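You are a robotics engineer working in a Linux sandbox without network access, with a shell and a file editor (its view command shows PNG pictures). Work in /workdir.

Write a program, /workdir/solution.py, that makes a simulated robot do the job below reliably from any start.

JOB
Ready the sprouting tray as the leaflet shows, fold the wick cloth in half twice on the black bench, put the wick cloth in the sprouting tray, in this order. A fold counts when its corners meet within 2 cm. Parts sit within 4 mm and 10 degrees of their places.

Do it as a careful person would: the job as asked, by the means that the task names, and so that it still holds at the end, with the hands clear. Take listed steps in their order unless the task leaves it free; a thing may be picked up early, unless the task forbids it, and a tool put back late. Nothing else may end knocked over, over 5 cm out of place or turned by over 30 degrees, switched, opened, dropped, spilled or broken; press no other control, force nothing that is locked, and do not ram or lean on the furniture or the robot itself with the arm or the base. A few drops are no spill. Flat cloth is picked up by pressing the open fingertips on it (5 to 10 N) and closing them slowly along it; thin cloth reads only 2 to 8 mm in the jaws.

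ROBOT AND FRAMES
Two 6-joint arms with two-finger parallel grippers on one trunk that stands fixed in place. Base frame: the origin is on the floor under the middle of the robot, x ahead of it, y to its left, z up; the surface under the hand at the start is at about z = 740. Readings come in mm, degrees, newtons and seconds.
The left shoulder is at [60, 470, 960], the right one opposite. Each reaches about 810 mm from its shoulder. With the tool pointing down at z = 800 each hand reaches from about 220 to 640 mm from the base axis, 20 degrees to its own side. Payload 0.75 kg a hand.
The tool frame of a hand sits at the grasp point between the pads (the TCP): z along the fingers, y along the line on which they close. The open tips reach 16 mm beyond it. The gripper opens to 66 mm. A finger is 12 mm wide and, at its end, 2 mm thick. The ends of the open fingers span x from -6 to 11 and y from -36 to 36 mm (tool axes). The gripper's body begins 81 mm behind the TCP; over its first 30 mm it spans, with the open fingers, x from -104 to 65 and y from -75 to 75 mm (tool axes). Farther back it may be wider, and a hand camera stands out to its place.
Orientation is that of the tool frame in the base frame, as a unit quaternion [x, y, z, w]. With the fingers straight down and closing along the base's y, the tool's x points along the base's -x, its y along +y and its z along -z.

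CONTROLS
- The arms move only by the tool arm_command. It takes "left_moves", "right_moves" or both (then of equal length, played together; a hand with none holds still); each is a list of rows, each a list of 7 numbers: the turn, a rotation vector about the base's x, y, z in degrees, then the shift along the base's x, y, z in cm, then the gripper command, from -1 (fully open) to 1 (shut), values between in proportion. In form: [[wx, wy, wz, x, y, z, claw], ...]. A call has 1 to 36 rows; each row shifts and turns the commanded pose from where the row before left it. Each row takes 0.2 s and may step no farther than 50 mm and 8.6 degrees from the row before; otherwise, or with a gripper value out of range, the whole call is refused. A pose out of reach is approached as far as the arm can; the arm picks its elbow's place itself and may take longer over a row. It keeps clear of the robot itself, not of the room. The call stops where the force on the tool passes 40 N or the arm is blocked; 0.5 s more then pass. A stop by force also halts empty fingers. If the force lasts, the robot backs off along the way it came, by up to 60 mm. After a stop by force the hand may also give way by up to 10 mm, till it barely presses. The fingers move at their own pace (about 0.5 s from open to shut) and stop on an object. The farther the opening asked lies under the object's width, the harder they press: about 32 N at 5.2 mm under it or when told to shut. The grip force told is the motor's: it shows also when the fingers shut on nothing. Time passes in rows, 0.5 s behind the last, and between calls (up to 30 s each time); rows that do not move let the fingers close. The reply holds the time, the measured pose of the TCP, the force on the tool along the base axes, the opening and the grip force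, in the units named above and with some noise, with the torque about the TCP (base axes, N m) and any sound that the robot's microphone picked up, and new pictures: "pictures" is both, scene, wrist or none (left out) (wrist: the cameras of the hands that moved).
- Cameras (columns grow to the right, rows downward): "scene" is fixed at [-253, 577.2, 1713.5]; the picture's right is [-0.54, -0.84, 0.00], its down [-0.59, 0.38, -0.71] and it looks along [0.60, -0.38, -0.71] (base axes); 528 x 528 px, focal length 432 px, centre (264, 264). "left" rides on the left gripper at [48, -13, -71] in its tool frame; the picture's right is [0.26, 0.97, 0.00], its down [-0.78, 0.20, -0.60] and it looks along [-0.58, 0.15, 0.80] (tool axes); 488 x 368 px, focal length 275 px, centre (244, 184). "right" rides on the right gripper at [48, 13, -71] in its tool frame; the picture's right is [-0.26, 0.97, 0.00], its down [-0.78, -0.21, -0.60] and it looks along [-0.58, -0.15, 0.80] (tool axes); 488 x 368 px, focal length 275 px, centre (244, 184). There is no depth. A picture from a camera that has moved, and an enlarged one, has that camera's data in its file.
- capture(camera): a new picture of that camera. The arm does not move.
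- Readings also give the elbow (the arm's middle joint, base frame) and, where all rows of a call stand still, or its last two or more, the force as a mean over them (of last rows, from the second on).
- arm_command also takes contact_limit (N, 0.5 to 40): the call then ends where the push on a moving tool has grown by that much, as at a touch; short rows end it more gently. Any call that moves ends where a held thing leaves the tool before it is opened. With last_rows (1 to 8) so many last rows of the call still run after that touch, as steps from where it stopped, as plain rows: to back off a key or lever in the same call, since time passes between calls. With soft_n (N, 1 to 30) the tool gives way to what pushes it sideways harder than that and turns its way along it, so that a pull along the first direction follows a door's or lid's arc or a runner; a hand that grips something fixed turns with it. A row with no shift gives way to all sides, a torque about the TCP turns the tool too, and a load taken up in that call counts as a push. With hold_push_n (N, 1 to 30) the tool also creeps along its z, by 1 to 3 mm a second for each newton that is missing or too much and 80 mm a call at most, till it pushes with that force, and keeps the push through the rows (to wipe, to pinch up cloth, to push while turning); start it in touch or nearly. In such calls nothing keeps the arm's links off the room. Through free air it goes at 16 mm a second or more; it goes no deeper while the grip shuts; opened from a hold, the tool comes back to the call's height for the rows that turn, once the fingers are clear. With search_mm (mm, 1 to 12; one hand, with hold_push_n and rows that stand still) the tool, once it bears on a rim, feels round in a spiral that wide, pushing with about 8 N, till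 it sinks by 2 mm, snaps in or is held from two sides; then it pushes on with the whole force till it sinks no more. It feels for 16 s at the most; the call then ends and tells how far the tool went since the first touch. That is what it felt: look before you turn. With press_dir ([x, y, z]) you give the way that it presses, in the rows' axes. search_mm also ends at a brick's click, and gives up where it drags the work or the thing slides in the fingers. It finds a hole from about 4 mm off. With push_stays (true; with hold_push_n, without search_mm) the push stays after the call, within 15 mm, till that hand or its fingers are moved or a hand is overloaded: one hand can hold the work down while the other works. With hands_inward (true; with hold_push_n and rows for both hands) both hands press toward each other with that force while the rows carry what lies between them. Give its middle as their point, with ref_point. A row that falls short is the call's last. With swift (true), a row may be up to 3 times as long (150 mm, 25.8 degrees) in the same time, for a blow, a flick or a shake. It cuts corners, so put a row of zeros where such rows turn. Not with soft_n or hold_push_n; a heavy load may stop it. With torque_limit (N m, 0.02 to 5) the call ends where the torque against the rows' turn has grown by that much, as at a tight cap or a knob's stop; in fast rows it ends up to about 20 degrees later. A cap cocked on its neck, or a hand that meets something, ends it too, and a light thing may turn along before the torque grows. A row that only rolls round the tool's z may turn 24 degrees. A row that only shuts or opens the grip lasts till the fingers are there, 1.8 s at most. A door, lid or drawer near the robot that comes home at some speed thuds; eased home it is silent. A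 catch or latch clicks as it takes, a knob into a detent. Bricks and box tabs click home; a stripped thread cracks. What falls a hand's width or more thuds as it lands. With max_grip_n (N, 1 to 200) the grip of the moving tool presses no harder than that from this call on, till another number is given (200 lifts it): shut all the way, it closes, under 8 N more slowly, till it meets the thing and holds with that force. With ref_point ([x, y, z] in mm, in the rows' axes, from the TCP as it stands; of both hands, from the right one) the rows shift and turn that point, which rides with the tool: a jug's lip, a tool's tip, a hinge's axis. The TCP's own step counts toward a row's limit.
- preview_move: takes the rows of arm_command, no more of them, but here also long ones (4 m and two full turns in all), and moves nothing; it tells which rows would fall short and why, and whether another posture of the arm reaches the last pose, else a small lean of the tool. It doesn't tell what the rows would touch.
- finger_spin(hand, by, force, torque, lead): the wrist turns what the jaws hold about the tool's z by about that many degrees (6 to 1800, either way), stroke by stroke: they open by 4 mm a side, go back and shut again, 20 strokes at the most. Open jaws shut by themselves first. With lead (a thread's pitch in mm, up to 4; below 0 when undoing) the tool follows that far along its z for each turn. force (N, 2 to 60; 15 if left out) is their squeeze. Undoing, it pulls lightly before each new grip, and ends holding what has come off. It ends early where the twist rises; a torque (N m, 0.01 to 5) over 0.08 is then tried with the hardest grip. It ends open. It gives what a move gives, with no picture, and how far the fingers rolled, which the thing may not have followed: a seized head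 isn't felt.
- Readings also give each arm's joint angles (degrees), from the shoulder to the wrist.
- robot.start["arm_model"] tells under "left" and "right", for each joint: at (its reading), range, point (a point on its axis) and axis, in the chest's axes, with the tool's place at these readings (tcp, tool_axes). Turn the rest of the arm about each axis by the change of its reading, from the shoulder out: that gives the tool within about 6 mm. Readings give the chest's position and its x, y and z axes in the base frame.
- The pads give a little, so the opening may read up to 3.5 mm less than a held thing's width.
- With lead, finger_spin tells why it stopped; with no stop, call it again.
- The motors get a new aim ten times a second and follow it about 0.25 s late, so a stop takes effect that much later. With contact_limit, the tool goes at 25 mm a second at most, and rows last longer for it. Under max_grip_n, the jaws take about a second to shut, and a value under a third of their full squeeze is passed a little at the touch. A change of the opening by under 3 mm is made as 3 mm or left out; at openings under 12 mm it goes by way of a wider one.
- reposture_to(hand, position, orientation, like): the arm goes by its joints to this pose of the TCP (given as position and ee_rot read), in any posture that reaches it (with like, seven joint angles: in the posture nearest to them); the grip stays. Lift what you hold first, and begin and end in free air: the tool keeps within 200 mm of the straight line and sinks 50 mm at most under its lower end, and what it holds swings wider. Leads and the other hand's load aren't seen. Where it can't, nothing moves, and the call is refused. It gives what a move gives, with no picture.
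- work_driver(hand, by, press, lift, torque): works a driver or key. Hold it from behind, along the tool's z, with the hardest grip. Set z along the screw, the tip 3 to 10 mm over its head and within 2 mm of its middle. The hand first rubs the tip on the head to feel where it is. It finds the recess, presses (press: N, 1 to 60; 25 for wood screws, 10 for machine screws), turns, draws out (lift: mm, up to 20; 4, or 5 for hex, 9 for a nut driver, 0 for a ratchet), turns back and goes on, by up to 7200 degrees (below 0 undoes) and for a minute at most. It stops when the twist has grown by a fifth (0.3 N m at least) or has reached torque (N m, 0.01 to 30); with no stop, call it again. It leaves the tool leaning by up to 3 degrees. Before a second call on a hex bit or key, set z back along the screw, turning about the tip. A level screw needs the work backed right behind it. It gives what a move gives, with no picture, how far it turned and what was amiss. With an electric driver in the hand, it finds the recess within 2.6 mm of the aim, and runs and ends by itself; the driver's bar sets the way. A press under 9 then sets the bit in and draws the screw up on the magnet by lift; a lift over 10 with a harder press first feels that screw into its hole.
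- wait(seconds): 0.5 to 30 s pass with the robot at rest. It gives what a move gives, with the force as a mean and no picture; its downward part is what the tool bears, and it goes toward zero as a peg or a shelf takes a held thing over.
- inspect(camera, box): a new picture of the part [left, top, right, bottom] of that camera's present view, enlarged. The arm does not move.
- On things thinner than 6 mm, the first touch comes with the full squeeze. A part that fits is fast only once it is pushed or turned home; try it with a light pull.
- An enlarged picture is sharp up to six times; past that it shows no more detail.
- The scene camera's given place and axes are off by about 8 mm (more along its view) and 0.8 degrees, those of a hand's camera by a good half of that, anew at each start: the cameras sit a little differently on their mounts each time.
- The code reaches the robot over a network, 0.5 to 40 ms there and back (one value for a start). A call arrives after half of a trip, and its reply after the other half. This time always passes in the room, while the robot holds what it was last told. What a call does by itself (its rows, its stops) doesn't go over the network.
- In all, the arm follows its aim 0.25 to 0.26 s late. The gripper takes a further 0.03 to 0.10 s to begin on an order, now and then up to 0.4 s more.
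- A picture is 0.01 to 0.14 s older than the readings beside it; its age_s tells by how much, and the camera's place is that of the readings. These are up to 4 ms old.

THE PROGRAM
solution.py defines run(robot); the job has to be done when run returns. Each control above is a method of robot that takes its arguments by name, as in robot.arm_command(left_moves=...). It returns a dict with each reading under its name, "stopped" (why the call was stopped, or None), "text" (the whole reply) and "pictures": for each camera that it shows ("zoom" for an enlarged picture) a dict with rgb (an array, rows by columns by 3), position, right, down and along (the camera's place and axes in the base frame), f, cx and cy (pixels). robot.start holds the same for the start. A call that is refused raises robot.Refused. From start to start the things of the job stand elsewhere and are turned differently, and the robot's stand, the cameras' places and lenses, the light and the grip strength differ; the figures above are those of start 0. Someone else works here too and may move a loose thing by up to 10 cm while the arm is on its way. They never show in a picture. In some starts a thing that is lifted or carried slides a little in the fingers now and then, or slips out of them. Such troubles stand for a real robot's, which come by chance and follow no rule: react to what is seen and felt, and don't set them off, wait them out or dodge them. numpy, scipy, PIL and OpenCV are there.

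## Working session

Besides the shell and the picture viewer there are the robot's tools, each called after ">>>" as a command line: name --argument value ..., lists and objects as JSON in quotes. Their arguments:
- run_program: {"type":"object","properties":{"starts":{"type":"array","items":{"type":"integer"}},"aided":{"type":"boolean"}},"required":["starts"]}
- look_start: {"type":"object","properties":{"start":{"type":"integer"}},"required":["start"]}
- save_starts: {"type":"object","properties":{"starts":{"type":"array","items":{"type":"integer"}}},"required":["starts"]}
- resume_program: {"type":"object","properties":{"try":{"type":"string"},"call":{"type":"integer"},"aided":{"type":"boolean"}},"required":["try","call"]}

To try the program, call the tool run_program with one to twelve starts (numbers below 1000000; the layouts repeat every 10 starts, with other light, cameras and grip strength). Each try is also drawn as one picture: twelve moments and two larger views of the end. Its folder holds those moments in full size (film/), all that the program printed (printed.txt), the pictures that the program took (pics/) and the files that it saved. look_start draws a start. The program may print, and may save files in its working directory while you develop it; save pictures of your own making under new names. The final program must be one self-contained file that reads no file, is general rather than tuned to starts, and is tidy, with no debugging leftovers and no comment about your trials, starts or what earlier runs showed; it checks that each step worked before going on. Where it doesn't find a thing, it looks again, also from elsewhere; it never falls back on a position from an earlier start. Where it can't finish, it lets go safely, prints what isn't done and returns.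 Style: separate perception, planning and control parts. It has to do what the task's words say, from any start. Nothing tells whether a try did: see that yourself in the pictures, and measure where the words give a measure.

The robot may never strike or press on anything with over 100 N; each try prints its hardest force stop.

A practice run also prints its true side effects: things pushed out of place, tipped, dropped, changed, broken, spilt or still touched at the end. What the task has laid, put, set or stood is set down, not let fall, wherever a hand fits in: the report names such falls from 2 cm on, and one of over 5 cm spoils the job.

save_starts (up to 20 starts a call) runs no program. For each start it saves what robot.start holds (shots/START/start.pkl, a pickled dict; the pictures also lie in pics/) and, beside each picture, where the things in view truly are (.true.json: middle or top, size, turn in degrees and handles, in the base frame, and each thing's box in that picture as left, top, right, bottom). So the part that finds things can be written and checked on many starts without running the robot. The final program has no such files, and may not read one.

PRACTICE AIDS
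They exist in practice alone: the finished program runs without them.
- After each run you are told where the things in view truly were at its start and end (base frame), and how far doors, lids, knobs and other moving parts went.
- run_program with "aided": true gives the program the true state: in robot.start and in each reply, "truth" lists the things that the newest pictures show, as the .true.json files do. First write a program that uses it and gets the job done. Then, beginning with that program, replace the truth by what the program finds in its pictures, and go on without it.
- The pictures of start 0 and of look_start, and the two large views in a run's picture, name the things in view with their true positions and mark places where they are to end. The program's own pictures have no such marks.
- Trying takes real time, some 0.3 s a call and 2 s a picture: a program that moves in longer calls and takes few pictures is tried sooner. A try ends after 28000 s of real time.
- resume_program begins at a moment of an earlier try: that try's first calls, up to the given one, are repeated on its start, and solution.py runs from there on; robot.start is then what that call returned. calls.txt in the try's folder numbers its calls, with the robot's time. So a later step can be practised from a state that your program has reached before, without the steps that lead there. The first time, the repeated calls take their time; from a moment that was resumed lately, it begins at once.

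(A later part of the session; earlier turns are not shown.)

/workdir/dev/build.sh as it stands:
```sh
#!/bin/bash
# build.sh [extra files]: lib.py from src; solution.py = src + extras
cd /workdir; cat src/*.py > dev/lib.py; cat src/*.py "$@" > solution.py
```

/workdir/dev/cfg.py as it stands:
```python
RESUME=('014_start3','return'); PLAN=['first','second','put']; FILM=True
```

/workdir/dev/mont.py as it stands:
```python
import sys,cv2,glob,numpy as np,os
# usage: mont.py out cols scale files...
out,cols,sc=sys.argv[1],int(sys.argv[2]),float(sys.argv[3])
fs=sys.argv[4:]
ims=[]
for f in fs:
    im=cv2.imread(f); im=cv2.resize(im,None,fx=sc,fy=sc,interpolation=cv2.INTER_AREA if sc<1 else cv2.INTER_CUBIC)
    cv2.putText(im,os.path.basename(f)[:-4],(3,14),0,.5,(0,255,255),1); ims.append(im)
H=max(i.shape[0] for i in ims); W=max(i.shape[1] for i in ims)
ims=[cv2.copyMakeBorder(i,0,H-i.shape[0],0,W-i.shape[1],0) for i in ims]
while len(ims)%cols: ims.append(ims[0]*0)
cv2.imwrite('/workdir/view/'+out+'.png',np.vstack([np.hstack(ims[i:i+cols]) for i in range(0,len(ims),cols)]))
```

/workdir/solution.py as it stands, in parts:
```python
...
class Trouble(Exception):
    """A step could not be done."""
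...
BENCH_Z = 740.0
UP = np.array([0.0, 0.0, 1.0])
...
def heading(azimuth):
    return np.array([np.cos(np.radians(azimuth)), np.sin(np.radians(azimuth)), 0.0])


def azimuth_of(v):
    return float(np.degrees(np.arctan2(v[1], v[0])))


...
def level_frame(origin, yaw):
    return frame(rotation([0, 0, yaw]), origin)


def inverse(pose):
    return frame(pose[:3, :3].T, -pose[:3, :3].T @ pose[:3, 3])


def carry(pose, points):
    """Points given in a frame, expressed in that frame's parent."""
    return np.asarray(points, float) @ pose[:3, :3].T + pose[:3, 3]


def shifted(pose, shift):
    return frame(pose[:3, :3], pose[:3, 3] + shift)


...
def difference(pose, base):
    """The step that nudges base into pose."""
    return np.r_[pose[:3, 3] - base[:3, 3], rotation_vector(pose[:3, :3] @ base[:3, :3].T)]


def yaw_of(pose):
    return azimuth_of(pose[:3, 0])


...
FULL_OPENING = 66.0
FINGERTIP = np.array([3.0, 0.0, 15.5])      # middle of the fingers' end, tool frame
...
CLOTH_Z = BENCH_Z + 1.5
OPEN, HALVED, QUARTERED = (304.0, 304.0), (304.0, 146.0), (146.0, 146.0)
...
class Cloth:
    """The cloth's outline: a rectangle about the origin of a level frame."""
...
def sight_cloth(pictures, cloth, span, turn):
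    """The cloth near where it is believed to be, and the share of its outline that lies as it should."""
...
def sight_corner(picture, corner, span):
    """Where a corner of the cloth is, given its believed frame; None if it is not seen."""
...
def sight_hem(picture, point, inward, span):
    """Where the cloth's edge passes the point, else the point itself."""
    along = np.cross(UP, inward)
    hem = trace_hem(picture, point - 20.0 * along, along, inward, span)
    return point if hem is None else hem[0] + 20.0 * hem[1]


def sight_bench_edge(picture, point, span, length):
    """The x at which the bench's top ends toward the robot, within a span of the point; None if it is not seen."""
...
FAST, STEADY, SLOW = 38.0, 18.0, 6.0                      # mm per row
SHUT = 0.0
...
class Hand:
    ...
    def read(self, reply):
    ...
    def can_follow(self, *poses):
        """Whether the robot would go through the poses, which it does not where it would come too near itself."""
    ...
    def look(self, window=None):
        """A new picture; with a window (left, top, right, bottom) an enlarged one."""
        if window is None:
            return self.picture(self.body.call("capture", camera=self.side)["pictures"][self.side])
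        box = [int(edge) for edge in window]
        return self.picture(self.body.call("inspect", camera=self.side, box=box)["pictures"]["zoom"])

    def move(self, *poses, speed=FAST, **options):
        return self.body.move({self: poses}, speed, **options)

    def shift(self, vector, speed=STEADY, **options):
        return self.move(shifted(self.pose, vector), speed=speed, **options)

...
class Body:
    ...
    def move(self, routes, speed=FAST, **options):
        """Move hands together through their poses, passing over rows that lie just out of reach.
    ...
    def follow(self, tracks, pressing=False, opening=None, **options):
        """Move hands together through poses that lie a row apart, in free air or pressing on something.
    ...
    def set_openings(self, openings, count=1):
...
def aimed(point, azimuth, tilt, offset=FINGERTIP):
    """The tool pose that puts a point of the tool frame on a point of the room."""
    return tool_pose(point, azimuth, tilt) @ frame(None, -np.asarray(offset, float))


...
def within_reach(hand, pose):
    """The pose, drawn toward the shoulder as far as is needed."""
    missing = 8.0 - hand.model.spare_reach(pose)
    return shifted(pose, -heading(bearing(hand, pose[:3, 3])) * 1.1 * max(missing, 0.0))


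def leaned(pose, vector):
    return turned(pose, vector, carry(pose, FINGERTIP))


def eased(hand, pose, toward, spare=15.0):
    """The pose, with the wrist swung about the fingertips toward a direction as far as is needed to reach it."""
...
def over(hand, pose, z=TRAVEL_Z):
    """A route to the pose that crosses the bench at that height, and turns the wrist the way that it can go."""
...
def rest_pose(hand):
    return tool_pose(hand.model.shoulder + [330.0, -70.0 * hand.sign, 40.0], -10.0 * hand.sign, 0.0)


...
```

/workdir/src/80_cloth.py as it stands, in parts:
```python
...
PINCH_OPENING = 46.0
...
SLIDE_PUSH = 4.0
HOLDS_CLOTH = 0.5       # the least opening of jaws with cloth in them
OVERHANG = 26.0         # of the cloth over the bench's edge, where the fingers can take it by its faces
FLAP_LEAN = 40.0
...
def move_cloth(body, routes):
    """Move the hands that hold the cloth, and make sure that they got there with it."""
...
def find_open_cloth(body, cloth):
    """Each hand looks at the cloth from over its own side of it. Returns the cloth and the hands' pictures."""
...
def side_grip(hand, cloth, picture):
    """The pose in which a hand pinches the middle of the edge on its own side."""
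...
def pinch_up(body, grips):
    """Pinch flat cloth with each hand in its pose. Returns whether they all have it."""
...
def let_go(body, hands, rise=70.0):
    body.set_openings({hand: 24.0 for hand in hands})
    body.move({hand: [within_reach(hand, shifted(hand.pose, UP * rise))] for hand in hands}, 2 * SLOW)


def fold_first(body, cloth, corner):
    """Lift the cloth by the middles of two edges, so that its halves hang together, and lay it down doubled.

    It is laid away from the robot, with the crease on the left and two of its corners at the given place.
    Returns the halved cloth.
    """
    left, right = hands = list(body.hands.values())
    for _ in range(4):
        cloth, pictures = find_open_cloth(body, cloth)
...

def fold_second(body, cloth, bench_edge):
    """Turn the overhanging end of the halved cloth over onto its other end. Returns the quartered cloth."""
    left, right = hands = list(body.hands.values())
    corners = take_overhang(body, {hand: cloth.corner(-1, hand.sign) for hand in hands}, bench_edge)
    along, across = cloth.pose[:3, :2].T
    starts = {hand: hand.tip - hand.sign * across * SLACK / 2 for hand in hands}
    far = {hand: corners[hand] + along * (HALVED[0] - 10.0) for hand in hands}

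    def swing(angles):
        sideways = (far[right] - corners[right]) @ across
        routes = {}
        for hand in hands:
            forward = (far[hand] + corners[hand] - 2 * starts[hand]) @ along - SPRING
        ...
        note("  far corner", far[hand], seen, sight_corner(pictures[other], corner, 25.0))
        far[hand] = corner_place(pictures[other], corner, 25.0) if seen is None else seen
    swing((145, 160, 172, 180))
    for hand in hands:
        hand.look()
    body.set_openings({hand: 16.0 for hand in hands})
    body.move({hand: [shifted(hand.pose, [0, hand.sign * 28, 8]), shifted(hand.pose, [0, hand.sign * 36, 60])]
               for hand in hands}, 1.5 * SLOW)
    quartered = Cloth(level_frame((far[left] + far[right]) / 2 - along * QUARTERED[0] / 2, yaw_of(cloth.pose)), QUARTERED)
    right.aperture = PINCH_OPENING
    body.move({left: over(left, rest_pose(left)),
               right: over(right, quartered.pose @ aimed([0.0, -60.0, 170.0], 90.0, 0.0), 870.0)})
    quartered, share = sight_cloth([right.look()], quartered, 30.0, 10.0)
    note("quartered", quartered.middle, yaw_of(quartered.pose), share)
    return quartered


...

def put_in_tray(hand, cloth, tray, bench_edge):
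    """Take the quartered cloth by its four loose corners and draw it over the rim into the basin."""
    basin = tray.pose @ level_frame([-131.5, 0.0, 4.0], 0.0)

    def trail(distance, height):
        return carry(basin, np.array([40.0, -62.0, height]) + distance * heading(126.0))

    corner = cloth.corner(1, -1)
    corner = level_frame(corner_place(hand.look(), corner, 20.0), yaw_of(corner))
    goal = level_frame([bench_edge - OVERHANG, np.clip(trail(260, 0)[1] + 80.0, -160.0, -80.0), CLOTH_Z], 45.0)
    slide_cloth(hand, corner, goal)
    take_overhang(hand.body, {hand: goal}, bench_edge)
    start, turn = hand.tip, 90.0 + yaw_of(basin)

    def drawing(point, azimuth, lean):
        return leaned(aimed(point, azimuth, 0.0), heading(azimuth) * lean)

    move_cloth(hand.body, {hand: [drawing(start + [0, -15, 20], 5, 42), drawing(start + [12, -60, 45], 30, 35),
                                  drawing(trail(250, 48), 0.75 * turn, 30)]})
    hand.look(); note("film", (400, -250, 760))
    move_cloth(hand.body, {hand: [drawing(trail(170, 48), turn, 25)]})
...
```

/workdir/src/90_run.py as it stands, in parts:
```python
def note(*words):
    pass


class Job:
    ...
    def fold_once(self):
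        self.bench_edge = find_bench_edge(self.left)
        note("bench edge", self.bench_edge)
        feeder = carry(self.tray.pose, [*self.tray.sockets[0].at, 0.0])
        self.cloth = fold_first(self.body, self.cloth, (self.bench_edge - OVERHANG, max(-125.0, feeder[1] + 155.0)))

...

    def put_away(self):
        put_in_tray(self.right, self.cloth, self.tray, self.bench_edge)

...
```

```bash
cd /workdir; python3 - <<'EOF'
p='src/80_cloth.py'; s=open(p).read()
a=s.index("def fold_first("); b=s.index("def fold_second(")
s=s[:a]+'''def find_folded_cloth(hand, cloth):
    """Look for the folded cloth from over where it should be, then from higher up and from elsewhere."""
    hand.aperture = FULL_OPENING
    height = 90.0 + 0.55 * cloth.size[0]
    for span, place in ((35, (0, -65, height)), (130, (0, -130, 290)), (130, (90, -150, 250)), (130, (-70, -40, 290))):
        hand.move(*over(hand, within_reach(hand, aimed(cloth.middle + place, 90.0, 0.0)), 880.0))
        found, share = sight_cloth([hand.look()], cloth, span, 12.0 + span / 4)
        note("folded", found.middle, yaw_of(found.pose), share)
        if share > 0.75:
            return found
    raise Trouble("the wick cloth was not found lying neatly folded")


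def fold_first(body, cloth, corner):
    """Lift the cloth by the middles of two edges, so that its halves hang together, and lay it down doubled.

    It is laid away from the robot, with the crease on the left and two of its corners at the given place.
    Returns the halved cloth.
    """
    left, right = hands = list(body.hands.values())
    for _ in range(4):
        cloth, pictures = find_open_cloth(body, cloth)
        if pinch_up(body, {hand: side_grip(hand, cloth, picture) for hand, picture in pictures.items()}):
            break
        let_go(body, hands)
    else:
        raise Trouble("the wick cloth could not be pinched up")
    start, half = (left.tip + right.tip) / 2, np.linalg.norm(left.tip - right.tip) / 2
    yaw = azimuth_of(left.tip - right.tip) - 90.0
    x, y = corner[0] + 15.0 + half, corner[1] - 30.0

    def holding(hand, place, turn):
        point = [*place[:2], CLOTH_Z + place[2]] + hand.sign * half * heading(90.0 + turn)
        toward = [-0.25, 1, 0] if hand is left else [0, -1, 0]
        return eased(hand, aimed(point, turn - 90.0 * hand.sign, 0.0), toward, 20.0)

    lifting = [((*start[:2], 60), yaw), ((x + 45, y + 10, 160), -10), ((x, y + 40, 160), -50), ((x, y + 40, 160), -90),
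               ((x, y, 155), -90)]
    laying = [((x - gone / 20, y + gone, height), -90) for gone, height in ((25, 127), (80, 75), (140, 18), (168, 8))]
    for path in (lifting, laying):
        move_cloth(body, {hand: [holding(hand, *stage) for stage in path] for hand in hands})
        note("film")
    let_go(body, hands)
    halved = Cloth(level_frame([x - 4.0, y + 105.0, CLOTH_Z], 0.0), HALVED)
    for hand in hands:
        hand.aperture = FULL_OPENING
    body.move({hand: [holding(hand, (x, y + 105, 150), -90)] for hand in hands})
    found, share = sight_cloth([hand.look() for hand in hands], halved, 50.0, 15.0)
    note("halved", found.middle, yaw_of(found.pose), share)
    if share > 0.75:
        return found
    left.move(*over(left, rest_pose(left)))
    return find_folded_cloth(right, halved)


def slide_cloth(hand, corner, goal):
    """Press the open fingertips on the folded cloth, and slide its near right corner from one frame to another."""
    touch = level_frame([0, 0, 0], -45.0) @ aimed([56.0, 52.0, 3.0], 0.0, 0.0)
    start, end = (eased(hand, pose @ touch, (pose @ touch)[:3, 0], 25.0) for pose in (corner, goal))
    hand.aperture = PINCH_OPENING
    hand.move(*over(hand, shifted(start, UP * 35), 820.0))
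    hand.move(start, speed=SLOW)
    hand.load = -SLIDE_PUSH
    hand.body.follow({hand: [hand.pose] * 2}, pressing=True)
    note("pressed", difference(hand.pose, start), hand.force); hand.look()
    end = shifted(end, goal[:3, :3] @ corner[:3, :3].T @ (hand.tip - carry(start, FINGERTIP)))
    hand.move(end, speed=12.0, pressing=True)
    note("slid", difference(hand.pose, end), hand.force); hand.look()
    lag = (carry(end, FINGERTIP) - hand.tip) * [1, 1, 0]
    if abs(lag[0]) > 2.0:
        hand.move(shifted(end, lag), speed=SLOW, pressing=True)
        note("slid", difference(hand.pose, end), hand.force)
    hand.body.follow({hand: [hand.pose] * 2}, pressing=True)
    hand.load = 0.0
    hand.shift(UP * 30, SLOW)


def flap_pose(hand, point, spin, lean=FLAP_LEAN, tilt=0.0):
    """The hand reaches in from its side of the cloth, rolled about its own axis by the spin."""
    return eased(hand, leaned(aimed(point, hand.sign * spin, tilt), [-hand.sign * lean, 0, 0]), [-1, 0, 0], 5.0)


def measure_overhang(body, corners, bench_edge):
    """Each hand looks at its corner from close by. Returns where each corner is and how far it overhangs."""
    routes = {}
    for hand, corner in corners.items():
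        hand.aperture = 52.0
        routes[hand] = over(hand, flap_pose(hand, corner[:3, 3] + [16.0, hand.sign * 30.0, 48.0], 0.0), 850.0)
        routes[hand][1] = shifted(routes[hand][1], [0, hand.sign * 110.0 * (len(corners) - 1), 0])
    body.move(routes)
    places, overhangs = {}, {}
    for hand, corner in corners.items():
        picture = hand.look()
        place = sight_corner(picture, corner, 24.0)
        if place is not None:
            edge = sight_bench_edge(picture, [bench_edge, place[1] + hand.sign * 25.0], 12.0, 36.0) or bench_edge
            side = sight_hem(picture, np.array([edge + 18.0, place[1], CLOTH_Z]), heading(-90.0 * hand.sign), 16.0)
            places[hand], overhangs[hand] = np.r_[place[0], side[1:]], edge - place[0]
            note("  overhang", hand.side, place, edge, side, overhangs[hand])
    return places, overhangs


def take_overhang(body, places, overhangs):
    """Each hand takes its overhanging corner by the faces. Returns whether they all have it.

    The right hand's corner is one of loose layers; the left hand's is on a crease.
    """
    bite, height = {"left": 18.0, "right": 26.0}, {"left": 3.0, "right": 0.0}
    grips = {}
    for hand, place in places.items():
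        point = [place[0] + overhangs[hand] - 9.0, place[1] - hand.sign * bite[hand.side], BENCH_Z + height[hand.side]]
        for lean, tilt in ((42.0, 3.0), (42.0, 0.0), (34.0, 0.0), (26.0, 0.0)):
            grips[hand] = flap_pose(hand, point, 0.0, lean, tilt)
            if hand.can_follow(shifted(grips[hand], [-15.0, hand.sign * 30.0, -3.0])):
                break
        note("  lean", lean, tilt)

    def off(back, out, up):
        return {hand: shifted(pose, [-back, hand.sign * out, up]) for hand, pose in grips.items()}

    def go(speed, *stages):
        body.move({hand: [stage[hand] for stage in stages] for hand in grips}, speed, pressing=stages[-1] is grips)

    go(1.5 * SLOW, off(12, 30, 32), off(12, 30, 2))
    go(SLOW, off(10, 2, 0), grips)
    for hand, pose in grips.items():
        note("at", difference(hand.pose, pose), hand.force); hand.look()
    body.set_openings({hand: SHUT for hand in grips}, 4)
    for hand, pose in grips.items():
        note("closed", hand.opening, difference(hand.pose, pose)); hand.look()
    if all(hand.opening > 2 * HOLDS_CLOTH for hand in grips):
        return True
    body.set_openings({hand: 40.0 for hand in grips})
    go(1.5 * SLOW, off(10, 2, 0), off(12, 34, 2), off(12, 34, 60))
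    return False


def take_at_edge(body, cloth, hands, bench_edge, side):
    """Slide the folded cloth till its near end overhangs the bench's edge, and take it there by its corners.

    side is the y to which its right side is brought if it has to go far. Returns the cloth and the corners' places.
    """
    left, right = body.hands.values()
    for _ in range(5):
        corner = cloth.corner(-1, -1)
        if abs(bench_edge - corner[0, 3] - OVERHANG) < 22.0 and abs(yaw_of(cloth.pose)) < 10.0:
            places, overhangs = measure_overhang(body, {hand: cloth.corner(-1, hand.sign) for hand in hands}, bench_edge)
            if len(places) < len(hands):
                left.move(*over(left, rest_pose(left)))
                cloth = find_folded_cloth(right, cloth)
                continue
            if 19.0 < overhangs[right] < 35.0 and 17.0 < overhangs.get(left, OVERHANG) < 42.0:
                if take_overhang(body, places, overhangs):
                    return cloth, places
                continue
            yaw = azimuth_of(places[left] - places[right]) - 90.0 if left in places else yaw_of(cloth.pose)
            corner = level_frame(places[right], yaw + 45.0)
            goal = level_frame(places[right] + [overhangs[right] - OVERHANG, 0, 0], 45.0)
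        else:
            goal = level_frame([bench_edge - OVERHANG, side, CLOTH_Z], 45.0)
        if left in hands:
            left.move(*over(left, rest_pose(left)))
        slide_cloth(right, corner, goal)
        cloth = Cloth(goal @ inverse(cloth.corner(-1, -1)) @ cloth.pose, cloth.size)
    raise Trouble("the wick cloth could not be taken at the bench's edge")


'''+s[b:]
s=s.replace('''    corners = take_overhang(body, {hand: cloth.corner(-1, hand.sign) for hand in hands}, bench_edge)
''','''    cloth, corners = take_at_edge(body, cloth, hands, bench_edge, side)
''').replace("def fold_second(body, cloth, bench_edge):","def fold_second(body, cloth, bench_edge, side):")
a=s.index("    quartered = Cloth(level_frame((far[left]"); b=s.index("def put_in_tray(")
s=s[:a]+'''    left.move(*over(left, rest_pose(left)))
    middle = (far[left] + far[right]) / 2 - along * QUARTERED[0] / 2
    return find_folded_cloth(right, Cloth(level_frame(middle, yaw_of(cloth.pose) + 90.0), QUARTERED))


'''+s[b:]
a=s.index("    corner = cloth.corner(1, -1)\n"); b=s.index("    start, turn = hand.tip")
s=s[:a]+'''    take_at_edge(hand.body, cloth, [hand], bench_edge, np.clip(trail(260, 0)[1] + 80.0, -160.0, -80.0))
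'''+s[b:]
open(p,'w').write(s)
p='src/90_run.py'; s=open(p).read()
a=s.index("        feeder = carry("); b=s.index("    def put_away")
s=s[:a]+'''        self.cloth = fold_first(self.body, self.cloth, (self.bench_edge - OVERHANG, self.fold_side()))

    def fold_side(self):
        """The y of the halved cloth's right side that leaves room beside the rack."""
        rack = min(carry(self.rack.pose, [end, -24.0, 0.0])[1] for end in (-120.0, 120.0))
        return min(-20.0, rack - HALVED[1] - 35.0)

    def fold_again(self):
        self.cloth = fold_second(self.body, self.cloth, self.bench_edge, self.fold_side())

'''+s[b:]
open(p,'w').write(s)
EOF
sed -n '/^def fold_second/,$p' src/80_cloth.py; dev/build.sh dev/debug.py dev/cfg.py; python3 -c "import ast;ast.parse(open('solution.py').read())"
```

```text
def fold_second(body, cloth, bench_edge, side):
    """Turn the overhanging end of the halved cloth over onto its other end. Returns the quartered cloth."""
    left, right = hands = list(body.hands.values())
    cloth, corners = take_at_edge(body, cloth, hands, bench_edge, side)
    along, across = cloth.pose[:3, :2].T
    starts = {hand: hand.tip - hand.sign * across * SLACK / 2 for hand in hands}
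    far = {hand: corners[hand] + along * (HALVED[0] - 10.0) for hand in hands}

    def swing(angles):
        sideways = (far[right] - corners[right]) @ across
        routes = {}
        for hand in hands:
            forward = (far[hand] + corners[hand] - 2 * starts[hand]) @ along - SPRING
            travel = forward * along + sideways * across + UP * 20.0
            routes[hand] = []
            for angle in angles:
                point = starts[hand] + travel * (1 - np.cos(np.radians(angle))) / 2 + UP * 110 * np.sin(np.radians(angle))
                spin = np.interp(angle, (0, 90, 130, 160, 180), (0, 85, 138, 150, 153))
                lean = np.interp(angle, (0, 60, 95, 130), (FLAP_LEAN, 62, 62, FLAP_LEAN))
                routes[hand].append(flap_pose(hand, point, spin, lean))
        move_cloth(body, routes)
        note("film")

    swing((2, 15, 30, 45, 60, 75, 90, 105, 120, 130))
    pictures = {hand: hand.look() for hand in hands}
    for hand, other in ((left, right), (right, left)):
        corner = level_frame(far[hand], yaw_of(cloth.corner(1, hand.sign)))
        seen = sight_corner(pictures[hand], corner, 25.0)
        note("  far corner", far[hand], seen, sight_corner(pictures[other], corner, 25.0))
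        far[hand] = corner_place(pictures[other], corner, 25.0) if seen is None else seen
    swing((145, 160, 172, 180))
    for hand in hands:
        hand.look()
    body.set_openings({hand: 16.0 for hand in hands})
    body.move({hand: [shifted(hand.pose, [0, hand.sign * 28, 8]), shifted(hand.pose, [0, hand.sign * 36, 60])]
               for hand in hands}, 1.5 * SLOW)
    left.move(*over(left, rest_pose(left)))
    middle = (far[left] + far[right]) / 2 - along * QUARTERED[0] / 2
    return find_folded_cloth(right, Cloth(level_frame(middle, yaw_of(cloth.pose) + 90.0), QUARTERED))


def put_in_tray(hand, cloth, tray, bench_edge):
    """Take the quartered cloth by its four loose corners and draw it over the rim into the basin."""
    basin = tray.pose @ level_frame([-131.5, 0.0, 4.0], 0.0)

    def trail(distance, height):
        return carry(basin, np.array([40.0, -62.0, height]) + distance * heading(126.0))

    take_at_edge(hand.body, cloth, [hand], bench_edge, np.clip(trail(260, 0)[1] + 80.0, -160.0, -80.0))
    start, turn = hand.tip, 90.0 + yaw_of(basin)

    def drawing(point, azimuth, lean):
        return leaned(aimed(point, azimuth, 0.0), heading(azimuth) * lean)

    move_cloth(hand.body, {hand: [drawing(start + [0, -15, 20], 5, 42), drawing(start + [12, -60, 45], 30, 35),
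                                  drawing(trail(250, 48), 0.75 * turn, 30)]})
    hand.look(); note("film", (400, -250, 760))
    move_cloth(hand.body, {hand: [drawing(trail(170, 48), turn, 25)]})
    hand.look(); note("film", (400, -300, 760))
    move_cloth(hand.body, {hand: [drawing(trail(70, 36), turn, 15), drawing(trail(0, 11), turn, 0)]})
    hand.look(); note("film", (450, -380, 760))
    hand.set_opening(18.0)
    hand.move(shifted(hand.pose, basin[:3, :3] @ [14, 0, 12]), shifted(hand.pose, basin[:3, :3] @ [14, 0, 60]), speed=1.5 * SLOW)
    hand.aperture = FULL_OPENING
    hand.move(basin @ aimed([0.0, -60.0, 170.0], 90.0, 0.0))
    laid, share = sight_cloth([hand.look()], Cloth(shifted(basin, UP * 2), QUARTERED), 50.0, 30.0)
    note("laid", carry(inverse(basin), laid.middle), yaw_of(laid.pose) - yaw_of(basin), share)
    note("film", (450, -380, 760))
```

```bash
cd /workdir && cat dev/cfg.py && wc -l src/*.py && cat src/80_cloth.py
```

```text
RESUME=('014_start3','return'); PLAN=['first','second','put']; FILM=True
  108 src/00_geometry.py
  125 src/10_model.py
  328 src/20_vision.py
  192 src/30_things.py
  120 src/40_cloth.py
  230 src/50_control.py
   85 src/60_plan.py
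  233 src/70_parts.py
  332 src/80_cloth.py
   59 src/90_run.py
 1812 total
# ============================================================================
# The job: folding the cloth and laying it in the tray
# ============================================================================

PINCH_OPENING = 46.0
PINCH_PUSH = 8.0
SLIDE_PUSH = 4.0
HOLDS_CLOTH = 0.5       # the least opening of jaws with cloth in them
OVERHANG = 26.0         # of the cloth over the bench's edge, where the fingers can take it by its faces
FLAP_LEAN = 40.0
SLACK = 12.0            # given to the cloth between the hands
SPRING = 7.0            # how far the turned half creeps on when it is let go


def check_cloth_held(hands):
    if any(hand.opening < HOLDS_CLOTH for hand in hands):
        raise Dropped("the wick cloth slipped out of the fingers")


def move_cloth(body, routes):
    """Move the hands that hold the cloth, and make sure that they got there with it."""
    stopped = body.move(routes, STEADY, pressing=True)
    note("moved", *(difference(hand.pose, poses[-1]) for hand, poses in routes.items()))
    check_cloth_held(routes)
    if stopped:
        raise Trouble(f"a hand with the wick cloth was stopped ({stopped})")


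def find_bench_edge(hand):
    """The x of the bench's edge next to the robot."""
    for x, y in ((310, 240), (260, 300), (380, 200)):
        hand.move(*over(hand, aimed([x, hand.sign * y, 900.0], -90.0 * hand.sign, 0.0)))
        edge = sight_bench_edge(hand.look(), [x - 25.0, hand.sign * (y - 20.0)], 45.0, 60.0)
        if edge is not None:
            return edge
    raise Trouble("the bench's edge was not found")


def find_open_cloth(body, cloth):
    """Each hand looks at the cloth from over its own side of it. Returns the cloth and the hands' pictures."""
    hands = list(body.hands.values())
    elsewhere = [[-90, 0, 0], [90, 90, 0], [0, -180, 0]]
    for hand in hands:
        hand.aperture = PINCH_OPENING
    for _ in range(6):
        lookouts = {hand: cloth.pose @ aimed([0.0, hand.sign * (OPEN[1] / 2 + 25), 190.0], -90.0 * hand.sign, 0.0)
                    for hand in hands}
        body.move({hand: over(hand, within_reach(hand, pose)) for hand, pose in lookouts.items()})
        pictures = {hand: hand.look() for hand in hands}
        found, share = sight_cloth(list(pictures.values()), cloth, 130.0, 45.0)
        note("cloth", found.middle, yaw_of(found.pose), share)
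        if share > 0.75:
            near = np.abs(difference(found.pose, cloth.pose) / [25, 25, 25, 10, 10, 10]).max() < 1.0
            cloth = Cloth(level_frame(found.middle, (yaw_of(found.pose) + 45.0) % 90.0 - 45.0), OPEN)
            if near:
                return cloth, pictures
        elif elsewhere:
            cloth = Cloth(shifted(cloth.pose, elsewhere.pop(0)), OPEN)
        else:
            break
    raise Trouble("the wick cloth was not found lying flat")


def corner_place(picture, corner, span):
    """Where a corner is by this picture, else where it is believed to be."""
    place = sight_corner(picture, corner, span)
    note("  corner", corner[:3, 3], place)
    return corner[:3, 3] if place is None else place


def side_grip(hand, cloth, picture):
    """The pose in which a hand pinches the middle of the edge on its own side."""
    near, far = (corner_place(picture, cloth.corner(along, hand.sign), 16.0) for along in (-1, 1))
    inward = heading(azimuth_of(far - near) - 90.0 * hand.sign)
    hem = sight_hem(picture, (near + far) / 2, inward, 14.0)
    note("  hem", hem)
    return eased(hand, aimed(hem + 10.0 * inward + UP, azimuth_of(inward), 0.0), -inward, 20.0)


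def pinch_up(body, grips):
    """Pinch flat cloth with each hand in its pose. Returns whether they all have it."""
    body.move({hand: [shifted(pose, UP * 30)] for hand, pose in grips.items()})
    body.move({hand: [shifted(pose, UP * 12)] for hand, pose in grips.items()}, SLOW)
    for hand, pose in grips.items():
        hand.settle(shifted(pose, UP * 10), level=1.5, height=4.0)
    body.move({hand: [pose] for hand, pose in grips.items()}, SLOW)
    body.pinch(list(grips), PINCH_PUSH)
    for hand, pose in grips.items():
        note("pinched", hand.side, difference(hand.pose, pose), hand.opening, hand.force)
    return all(hand.opening >= HOLDS_CLOTH for hand in grips)


def let_go(body, hands, rise=70.0):
    body.set_openings({hand: 24.0 for hand in hands})
    body.move({hand: [within_reach(hand, shifted(hand.pose, UP * rise))] for hand in hands}, 2 * SLOW)


def find_folded_cloth(hand, cloth):
    """Look for the folded cloth from over where it should be, then from higher up and from elsewhere."""
    hand.aperture = FULL_OPENING
    height = 90.0 + 0.55 * cloth.size[0]
    for span, place in ((35, (0, -65, height)), (130, (0, -130, 290)), (130, (90, -150, 250)), (130, (-70, -40, 290))):
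        hand.move(*over(hand, within_reach(hand, aimed(cloth.middle + place, 90.0, 0.0)), 880.0))
        found, share = sight_cloth([hand.look()], cloth, span, 12.0 + span / 4)
        note("folded", found.middle, yaw_of(found.pose), share)
        if share > 0.75:
            return found
    raise Trouble("the wick cloth was not found lying neatly folded")


def fold_first(body, cloth, corner):
    """Lift the cloth by the middles of two edges, so that its halves hang together, and lay it down doubled.

    It is laid away from the robot, with the crease on the left and two of its corners at the given place.
    Returns the halved cloth.
    """
    left, right = hands = list(body.hands.values())
    for _ in range(4):
        cloth, pictures = find_open_cloth(body, cloth)
        if pinch_up(body, {hand: side_grip(hand, cloth, picture) for hand, picture in pictures.items()}):
            break
        let_go(body, hands)
    else:
        raise Trouble("the wick cloth could not be pinched up")
    start, half = (left.tip + right.tip) / 2, np.linalg.norm(left.tip - right.tip) / 2
    yaw = azimuth_of(left.tip - right.tip) - 90.0
    x, y = corner[0] + 15.0 + half, corner[1] - 30.0

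    def holding(hand, place, turn):
        point = [*place[:2], CLOTH_Z + place[2]] + hand.sign * half * heading(90.0 + turn)
        toward = [-0.25, 1, 0] if hand is left else [0, -1, 0]
        return eased(hand, aimed(point, turn - 90.0 * hand.sign, 0.0), toward, 20.0)

    lifting = [((*start[:2], 60), yaw), ((x + 45, y + 10, 160), -10), ((x, y + 40, 160), -50), ((x, y + 40, 160), -90),
               ((x, y, 155), -90)]
    laying = [((x - gone / 20, y + gone, height), -90) for gone, height in ((25, 127), (80, 75), (140, 18), (168, 8))]
    for path in (lifting, laying):
        move_cloth(body, {hand: [holding(hand, *stage) for stage in path] for hand in hands})
        note("film")
    let_go(body, hands)
    halved = Cloth(level_frame([x - 4.0, y + 105.0, CLOTH_Z], 0.0), HALVED)
    for hand in hands:
        hand.aperture = FULL_OPENING
    body.move({hand: [holding(hand, (x, y + 105, 150), -90)] for hand in hands})
    found, share = sight_cloth([hand.look() for hand in hands], halved, 50.0, 15.0)
    note("halved", found.middle, yaw_of(found.pose), share)
    if share > 0.75:
        return found
    left.move(*over(left, rest_pose(left)))
    return find_folded_cloth(right, halved)


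def slide_cloth(hand, corner, goal):
    """Press the open fingertips on the folded cloth, and slide its near right corner from one frame to another."""
    touch = level_frame([0, 0, 0], -45.0) @ aimed([56.0, 52.0, 3.0], 0.0, 0.0)
    start, end = (eased(hand, pose @ touch, (pose @ touch)[:3, 0], 25.0) for pose in (corner, goal))
    hand.aperture = PINCH_OPENING
    hand.move(*over(hand, shifted(start, UP * 35), 820.0))
    hand.move(start, speed=SLOW)
    hand.load = -SLIDE_PUSH
    hand.body.follow({hand: [hand.pose] * 2}, pressing=True)
    note("pressed", difference(hand.pose, start), hand.force); hand.look()
    end = shifted(end, goal[:3, :3] @ corner[:3, :3].T @ (hand.tip - carry(start, FINGERTIP)))
    hand.move(end, speed=12.0, pressing=True)
    note("slid", difference(hand.pose, end), hand.force); hand.look()
    lag = (carry(end, FINGERTIP) - hand.tip) * [1, 1, 0]
    if abs(lag[0]) > 2.0:
        hand.move(shifted(end, lag), speed=SLOW, pressing=True)
        note("slid", difference(hand.pose, end), hand.force)
    hand.body.follow({hand: [hand.pose] * 2}, pressing=True)
    hand.load = 0.0
    hand.shift(UP * 30, SLOW)


def flap_pose(hand, point, spin, lean=FLAP_LEAN, tilt=0.0):
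    """The hand reaches in from its side of the cloth, rolled about its own axis by the spin."""
    return eased(hand, leaned(aimed(point, hand.sign * spin, tilt), [-hand.sign * lean, 0, 0]), [-1, 0, 0], 5.0)


def measure_overhang(body, corners, bench_edge):
    """Each hand looks at its corner from close by. Returns where each corner is and how far it overhangs."""
    routes = {}
    for hand, corner in corners.items():
        hand.aperture = 52.0
        routes[hand] = over(hand, flap_pose(hand, corner[:3, 3] + [16.0, hand.sign * 30.0, 48.0], 0.0), 850.0)
        routes[hand][1] = shifted(routes[hand][1], [0, hand.sign * 110.0 * (len(corners) - 1), 0])
    body.move(routes)
    places, overhangs = {}, {}
    for hand, corner in corners.items():
        picture = hand.look()
        place = sight_corner(picture, corner, 24.0)
        if place is not None:
            edge = sight_bench_edge(picture, [bench_edge, place[1] + hand.sign * 25.0], 12.0, 36.0) or bench_edge
            side = sight_hem(picture, np.array([edge + 18.0, place[1], CLOTH_Z]), heading(-90.0 * hand.sign), 16.0)
            places[hand], overhangs[hand] = np.r_[place[0], side[1:]], edge - place[0]
            note("  overhang", hand.side, place, edge, side, overhangs[hand])
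    return places, overhangs


def take_overhang(body, places, overhangs):
    """Each hand takes its overhanging corner by the faces. Returns whether they all have it.

    The right hand's corner is one of loose layers; the left hand's is on a crease.
    """
    bite, height = {"left": 18.0, "right": 26.0}, {"left": 3.0, "right": 0.0}
    grips = {}
    for hand, place in places.items():
        point = [place[0] + overhangs[hand] - 9.0, place[1] - hand.sign * bite[hand.side], BENCH_Z + height[hand.side]]
        for lean, tilt in ((42.0, 3.0), (42.0, 0.0), (34.0, 0.0), (26.0, 0.0)):
            grips[hand] = flap_pose(hand, point, 0.0, lean, tilt)
            if hand.can_follow(shifted(grips[hand], [-15.0, hand.sign * 30.0, -3.0])):
                break
        note("  lean", lean, tilt)

    def off(back, out, up):
        return {hand: shifted(pose, [-back, hand.sign * out, up]) for hand, pose in grips.items()}

    def go(speed, *stages):
        body.move({hand: [stage[hand] for stage in stages] for hand in grips}, speed, pressing=stages[-1] is grips)

    go(1.5 * SLOW, off(12, 30, 32), off(12, 30, 2))
    go(SLOW, off(10, 2, 0), grips)
    for hand, pose in grips.items():
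        note("at", difference(hand.pose, pose), hand.force); hand.look()
    body.set_openings({hand: SHUT for hand in grips}, 4)
    for hand, pose in grips.items():
        note("closed", hand.opening, difference(hand.pose, pose)); hand.look()
    if all(hand.opening > 2 * HOLDS_CLOTH for hand in grips):
        return True
    body.set_openings({hand: 40.0 for hand in grips})
    go(1.5 * SLOW, off(10, 2, 0), off(12, 34, 2), off(12, 34, 60))
    return False


def take_at_edge(body, cloth, hands, bench_edge, side):
    """Slide the folded cloth till its near end overhangs the bench's edge, and take it there by its corners.

    side is the y to which its right side is brought if it has to go far. Returns the cloth and the corners' places.
    """
    left, right = body.hands.values()
    for _ in range(5):
        corner = cloth.corner(-1, -1)
        if abs(bench_edge - corner[0, 3] - OVERHANG) < 22.0 and abs(yaw_of(cloth.pose)) < 10.0:
            places, overhangs = measure_overhang(body, {hand: cloth.corner(-1, hand.sign) for hand in hands}, bench_edge)
            if len(places) < len(hands):
                left.move(*over(left, rest_pose(left)))
                cloth = find_folded_cloth(right, cloth)
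                continue
            if 19.0 < overhangs[right] < 35.0 and 17.0 < overhangs.get(left, OVERHANG) < 42.0:
                if take_overhang(body, places, overhangs):
                    return cloth, places
                continue
            yaw = azimuth_of(places[left] - places[right]) - 90.0 if left in places else yaw_of(cloth.pose)
            corner = level_frame(places[right], yaw + 45.0)
            goal = level_frame(places[right] + [overhangs[right] - OVERHANG, 0, 0], 45.0)
        else:
            goal = level_frame([bench_edge - OVERHANG, side, CLOTH_Z], 45.0)
        if left in hands:
            left.move(*over(left, rest_pose(left)))
        slide_cloth(right, corner, goal)
        cloth = Cloth(goal @ inverse(cloth.corner(-1, -1)) @ cloth.pose, cloth.size)
    raise Trouble("the wick cloth could not be taken at the bench's edge")


def fold_second(body, cloth, bench_edge, side):
    """Turn the overhanging end of the halved cloth over onto its other end. Returns the quartered cloth."""
    left, right = hands = list(body.hands.values())
    cloth, corners = take_at_edge(body, cloth, hands, bench_edge, side)
    along, across = cloth.pose[:3, :2].T
    starts = {hand: hand.tip - hand.sign * across * SLACK / 2 for hand in hands}
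    far = {hand: corners[hand] + along * (HALVED[0] - 10.0) for hand in hands}

    def swing(angles):
        sideways = (far[right] - corners[right]) @ across
        routes = {}
        for hand in hands:
            forward = (far[hand] + corners[hand] - 2 * starts[hand]) @ along - SPRING
            travel = forward * along + sideways * across + UP * 20.0
            routes[hand] = []
            for angle in angles:
                point = starts[hand] + travel * (1 - np.cos(np.radians(angle))) / 2 + UP * 110 * np.sin(np.radians(angle))
                spin = np.interp(angle, (0, 90, 130, 160, 180), (0, 85, 138, 150, 153))
                lean = np.interp(angle, (0, 60, 95, 130), (FLAP_LEAN, 62, 62, FLAP_LEAN))
                routes[hand].append(flap_pose(hand, point, spin, lean))
        move_cloth(body, routes)
        note("film")

    swing((2, 15, 30, 45, 60, 75, 90, 105, 120, 130))
    pictures = {hand: hand.look() for hand in hands}
    for hand, other in ((left, right), (right, left)):
        corner = level_frame(far[hand], yaw_of(cloth.corner(1, hand.sign)))
        seen = sight_corner(pictures[hand], corner, 25.0)
        note("  far corner", far[hand], seen, sight_corner(pictures[other], corner, 25.0))
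        far[hand] = corner_place(pictures[other], corner, 25.0) if seen is None else seen
    swing((145, 160, 172, 180))
    for hand in hands:
        hand.look()
    body.set_openings({hand: 16.0 for hand in hands})
    body.move({hand: [shifted(hand.pose, [0, hand.sign * 28, 8]), shifted(hand.pose, [0, hand.sign * 36, 60])]
               for hand in hands}, 1.5 * SLOW)
    left.move(*over(left, rest_pose(left)))
    middle = (far[left] + far[right]) / 2 - along * QUARTERED[0] / 2
    return find_folded_cloth(right, Cloth(level_frame(middle, yaw_of(cloth.pose) + 90.0), QUARTERED))


def put_in_tray(hand, cloth, tray, bench_edge):
    """Take the quartered cloth by its four loose corners and draw it over the rim into the basin."""
    basin = tray.pose @ level_frame([-131.5, 0.0, 4.0], 0.0)

    def trail(distance, height):
        return carry(basin, np.array([40.0, -62.0, height]) + distance * heading(126.0))

    take_at_edge(hand.body, cloth, [hand], bench_edge, np.clip(trail(260, 0)[1] + 80.0, -160.0, -80.0))
    start, turn = hand.tip, 90.0 + yaw_of(basin)

    def drawing(point, azimuth, lean):
        return leaned(aimed(point, azimuth, 0.0), heading(azimuth) * lean)

    move_cloth(hand.body, {hand: [drawing(start + [0, -15, 20], 5, 42), drawing(start + [12, -60, 45], 30, 35),
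                                  drawing(trail(250, 48), 0.75 * turn, 30)]})
    hand.look(); note("film", (400, -250, 760))
    move_cloth(hand.body, {hand: [drawing(trail(170, 48), turn, 25)]})
    hand.look(); note("film", (400, -300, 760))
    move_cloth(hand.body, {hand: [drawing(trail(70, 36), turn, 15), drawing(trail(0, 11), turn, 0)]})
    hand.look(); note("film", (450, -380, 760))
    hand.set_opening(18.0)
    hand.move(shifted(hand.pose, basin[:3, :3] @ [14, 0, 12]), shifted(hand.pose, basin[:3, :3] @ [14, 0, 60]), speed=1.5 * SLOW)
    hand.aperture = FULL_OPENING
    hand.move(basin @ aimed([0.0, -60.0, 170.0], 90.0, 0.0))
    laid, share = sight_cloth([hand.look()], Cloth(shifted(basin, UP * 2), QUARTERED), 50.0, 30.0)
    note("laid", carry(inverse(basin), laid.middle), yaw_of(laid.pose) - yaw_of(basin), share)
    note("film", (450, -380, 760))
```

```bash
cd /workdir && cat src/90_run.py && cat dev/debug.py && cat dev/build.sh dev/rep.sh
```

```text
def note(*words):
    pass


class Job:
    def __init__(self, robot):
        self.body = Body(robot)
        self.left, self.right = self.body.hands["left"], self.body.hands["right"]
        self.tray, self.rack = empty_tray(), full_rack()
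        self.rack_home = None
        self.cloth = Cloth(level_frame([480.0, -50.0, CLOTH_Z], 0.0), OPEN)
        self.bench_edge = None

    def survey(self):
        start = self.body.robot.start
        for hand in self.body.hands.values():
            hand.model.mount, _ = find_camera_mount(start["pictures"][hand.side], stated_tool(start, hand.side),
                                                    hand.opening)
        calibrate(self.body, {self.left: self.rack, self.right: self.tray})

    def fetch_rack(self):
        self.rack_home = move_rack(self.left, self.rack, level_frame([400.0, -38.0, BENCH_Z], 0.0))
        self.left.move(*over(self.left, rest_pose(self.left)))
        search(self.right, self.rack)

    def fit(self, slot, socket, turn):
        transfer(self.right, self.rack, self.rack.sockets[slot], self.tray, self.tray.sockets[socket], turn)

    def return_rack(self):
        self.right.move(*over(self.right, rest_pose(self.right)))
        move_rack(self.left, self.rack, self.rack_home)

    def fold_once(self):
        self.bench_edge = find_bench_edge(self.left)
        note("bench edge", self.bench_edge)
        self.cloth = fold_first(self.body, self.cloth, (self.bench_edge - OVERHANG, self.fold_side()))

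    def fold_side(self):
        """The y of the halved cloth's right side that leaves room beside the rack."""
        rack = min(carry(self.rack.pose, [end, -24.0, 0.0])[1] for end in (-120.0, 120.0))
        return min(-20.0, rack - HALVED[1] - 35.0)

    def fold_again(self):
        self.cloth = fold_second(self.body, self.cloth, self.bench_edge, self.fold_side())

    def put_away(self):
        put_in_tray(self.right, self.cloth, self.tray, self.bench_edge)

    def steps(self):
        return [("survey", self.survey), ("fetch", self.fetch_rack),
                ("feeder1", lambda: self.fit(3, 4, 0.0)), ("feeder2", lambda: self.fit(4, 0, 0.0)),
                ("red", lambda: self.fit(0, 1, 42.0)), ("purple", lambda: self.fit(1, 3, -42.0)),
                ("stake", lambda: self.fit(2, 2, 0.0)), ("return", self.return_rack),
                ("first", self.fold_once), ("second", self.fold_again), ("put", self.put_away)]


def run(robot):
    for _, step in Job(robot).steps():
        step()


# ---- development harness
import pickle, traceback, io, sys, time
np.set_printoptions(precision=1, suppress=True, linewidth=200)
LOG=[]; STATE={}
def note(*words):
    if words[0]=='film':
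        if FILM:
            r=STATE['robot']; p=Picture(r.start['pictures']['scene']); X=np.array(words[1] if len(words)>1 else (420,-50,770),float); c=p.project(X); h=230*p.scale_at(X)
            r.inspect(camera='scene',box=[int(c[0]-h),int(c[1]-h),int(c[0]+h),int(c[1]+h)])
        return
    with open('notes.txt','a') as f:
        f.write('[%d %.0fs] '%(len(LOG)-1+STATE.get('base',0),STATE.get('t',0))+' '.join(('%.2f'%w if isinstance(w,(float,np.floating)) else str(w)) for w in words)+'\n')
def truth(name):
    return STATE.get('truth',{}).get(name)
class Logged:
    def __init__(s,r):
        s._r=r; s.start=r.start; s.Refused=r.Refused; LOG.append(('start',{},r.start))
    def __getattr__(s,n):
        def f(**k):
            o=getattr(s._r,n)(**k); LOG.append((n,k,o)); STATE['t']=o.get('time_s',STATE.get('t',0))
            if o.get('stopped'): note('   stop:',o['stopped'][:110])
            for l in o['text'].split('\n'):
                if 'sound' in l or 'heard' in l or 'short' in l: note('   text:',l[:160])
            for t in o.get('truth',[]): STATE.setdefault('truth',{})[t['name']+(' top' if 'top' in t else '')]=t
            for t in o.get('truth',[]):
                if t['name']=='wick cloth' and o.get('pictures'):
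                    c=np.array(t['own_corners']); line='   TRUE %s top %d open %.2f spread %.0f'%(str(c.astype(int).tolist()).replace(' ',''),t['top_z'],t['lies_open'],np.linalg.norm(c[:,None,:2]-c[:,:2],axis=-1).max())
                    if line!=STATE.get('line'): STATE['line']=line; note(line)
            return o
        return f
def _flat(x,memo):
    if id(x) in memo: return memo[id(x)]
    if isinstance(x,Logged): return None
    if type(x).__name__ in('Job','Body','Hand','ArmModel','Holder','Socket','Cloth'):
        d=memo[id(x)]={'__class__':type(x).__name__}
        d.update({k:_flat(v,memo) for k,v in vars(x).items() if k!='body' or type(x).__name__!='Holder'}); return d
    if isinstance(x,(list,tuple)): return [_flat(v,memo) for v in x]
    if isinstance(x,dict): return {k:_flat(v,memo) for k,v in x.items()}
    return x if isinstance(x,(np.ndarray,float,int,str,bool,np.generic)) else None
def _restore(x,d,seen):
    if id(x) in seen: return
    seen.add(id(x))
    for k,v in d.items():
        if k=='__class__' or v is None: continue
        cur=getattr(x,k,None)
        if isinstance(v,dict) and '__class__' in v and k!='cloth':
            if cur is None: cur=globals()[v['__class__']].__new__(globals()[v['__class__']]); setattr(x,k,cur)
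            _restore(cur,v,seen)
        elif k=='sockets':
            for a,b in zip(cur,v): a.filled=b['filled']
        elif k=='cloth': x.cloth=Cloth(v['pose'],tuple(v['size']))
        elif k=='hands':
            for n in v: _restore(cur[n],v[n],seen)
        else: setattr(x,k,v)
def run(robot):
    robot=STATE['robot']=Logged(robot)
    try:
        if RESUME:
            now=robot.start
            first,base,saved=pickle.load(open('/workdir/runs/%s/ck_%s.pkl'%RESUME,'rb'))
            robot.start=first; job=Job(robot); _restore(job,saved,set()); STATE['base']=base
            LOG[0]=('start',{},first)
        else: job=Job(robot); first=robot.start
        steps=dict(job.steps())
        for name in PLAN or list(steps):
            note('==',name)
            steps[name]() if name in steps else globals()[name](job)
            note('film'); pickle.dump((first,len(LOG)-1+STATE.get('base',0),_flat(job,{})),open('ck_%s.pkl'%name,'wb'))
            note('== done',name,{h.side:h.model.errors for h in job.body.hands.values()} if name=='survey' else '')
    except Exception: print(traceback.format_exc()[-900:])
    finally: pickle.dump(LOG,open('log.pkl','wb'))

import os
def queued():
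    n=int(max(os.listdir('/workdir/runs'))[:3]); return QUEUE[max(0,min(len(QUEUE)-1,n-Q0))]
#!/bin/bash
# build.sh [extra files]: lib.py from src; solution.py = src + extras
cd /workdir; cat src/*.py > dev/lib.py; cat src/*.py "$@" > solution.py
#!/bin/bash
# rep.sh pictures cols scale: notes and last pictures of the newest run
cd /workdir; date; r=$(ls runs | tail -1); echo "--- $r"; grep -v "== [a-c,e-z]" runs/$r/notes.txt | cut -c1-170 | sed 's/array//g'; cat runs/$r/printed.txt
python3 dev/mont.py a ${2:-5} ${3:-0.8} $(ls runs/$r/pics/*.png | grep -v _scene | tail -$1)
```

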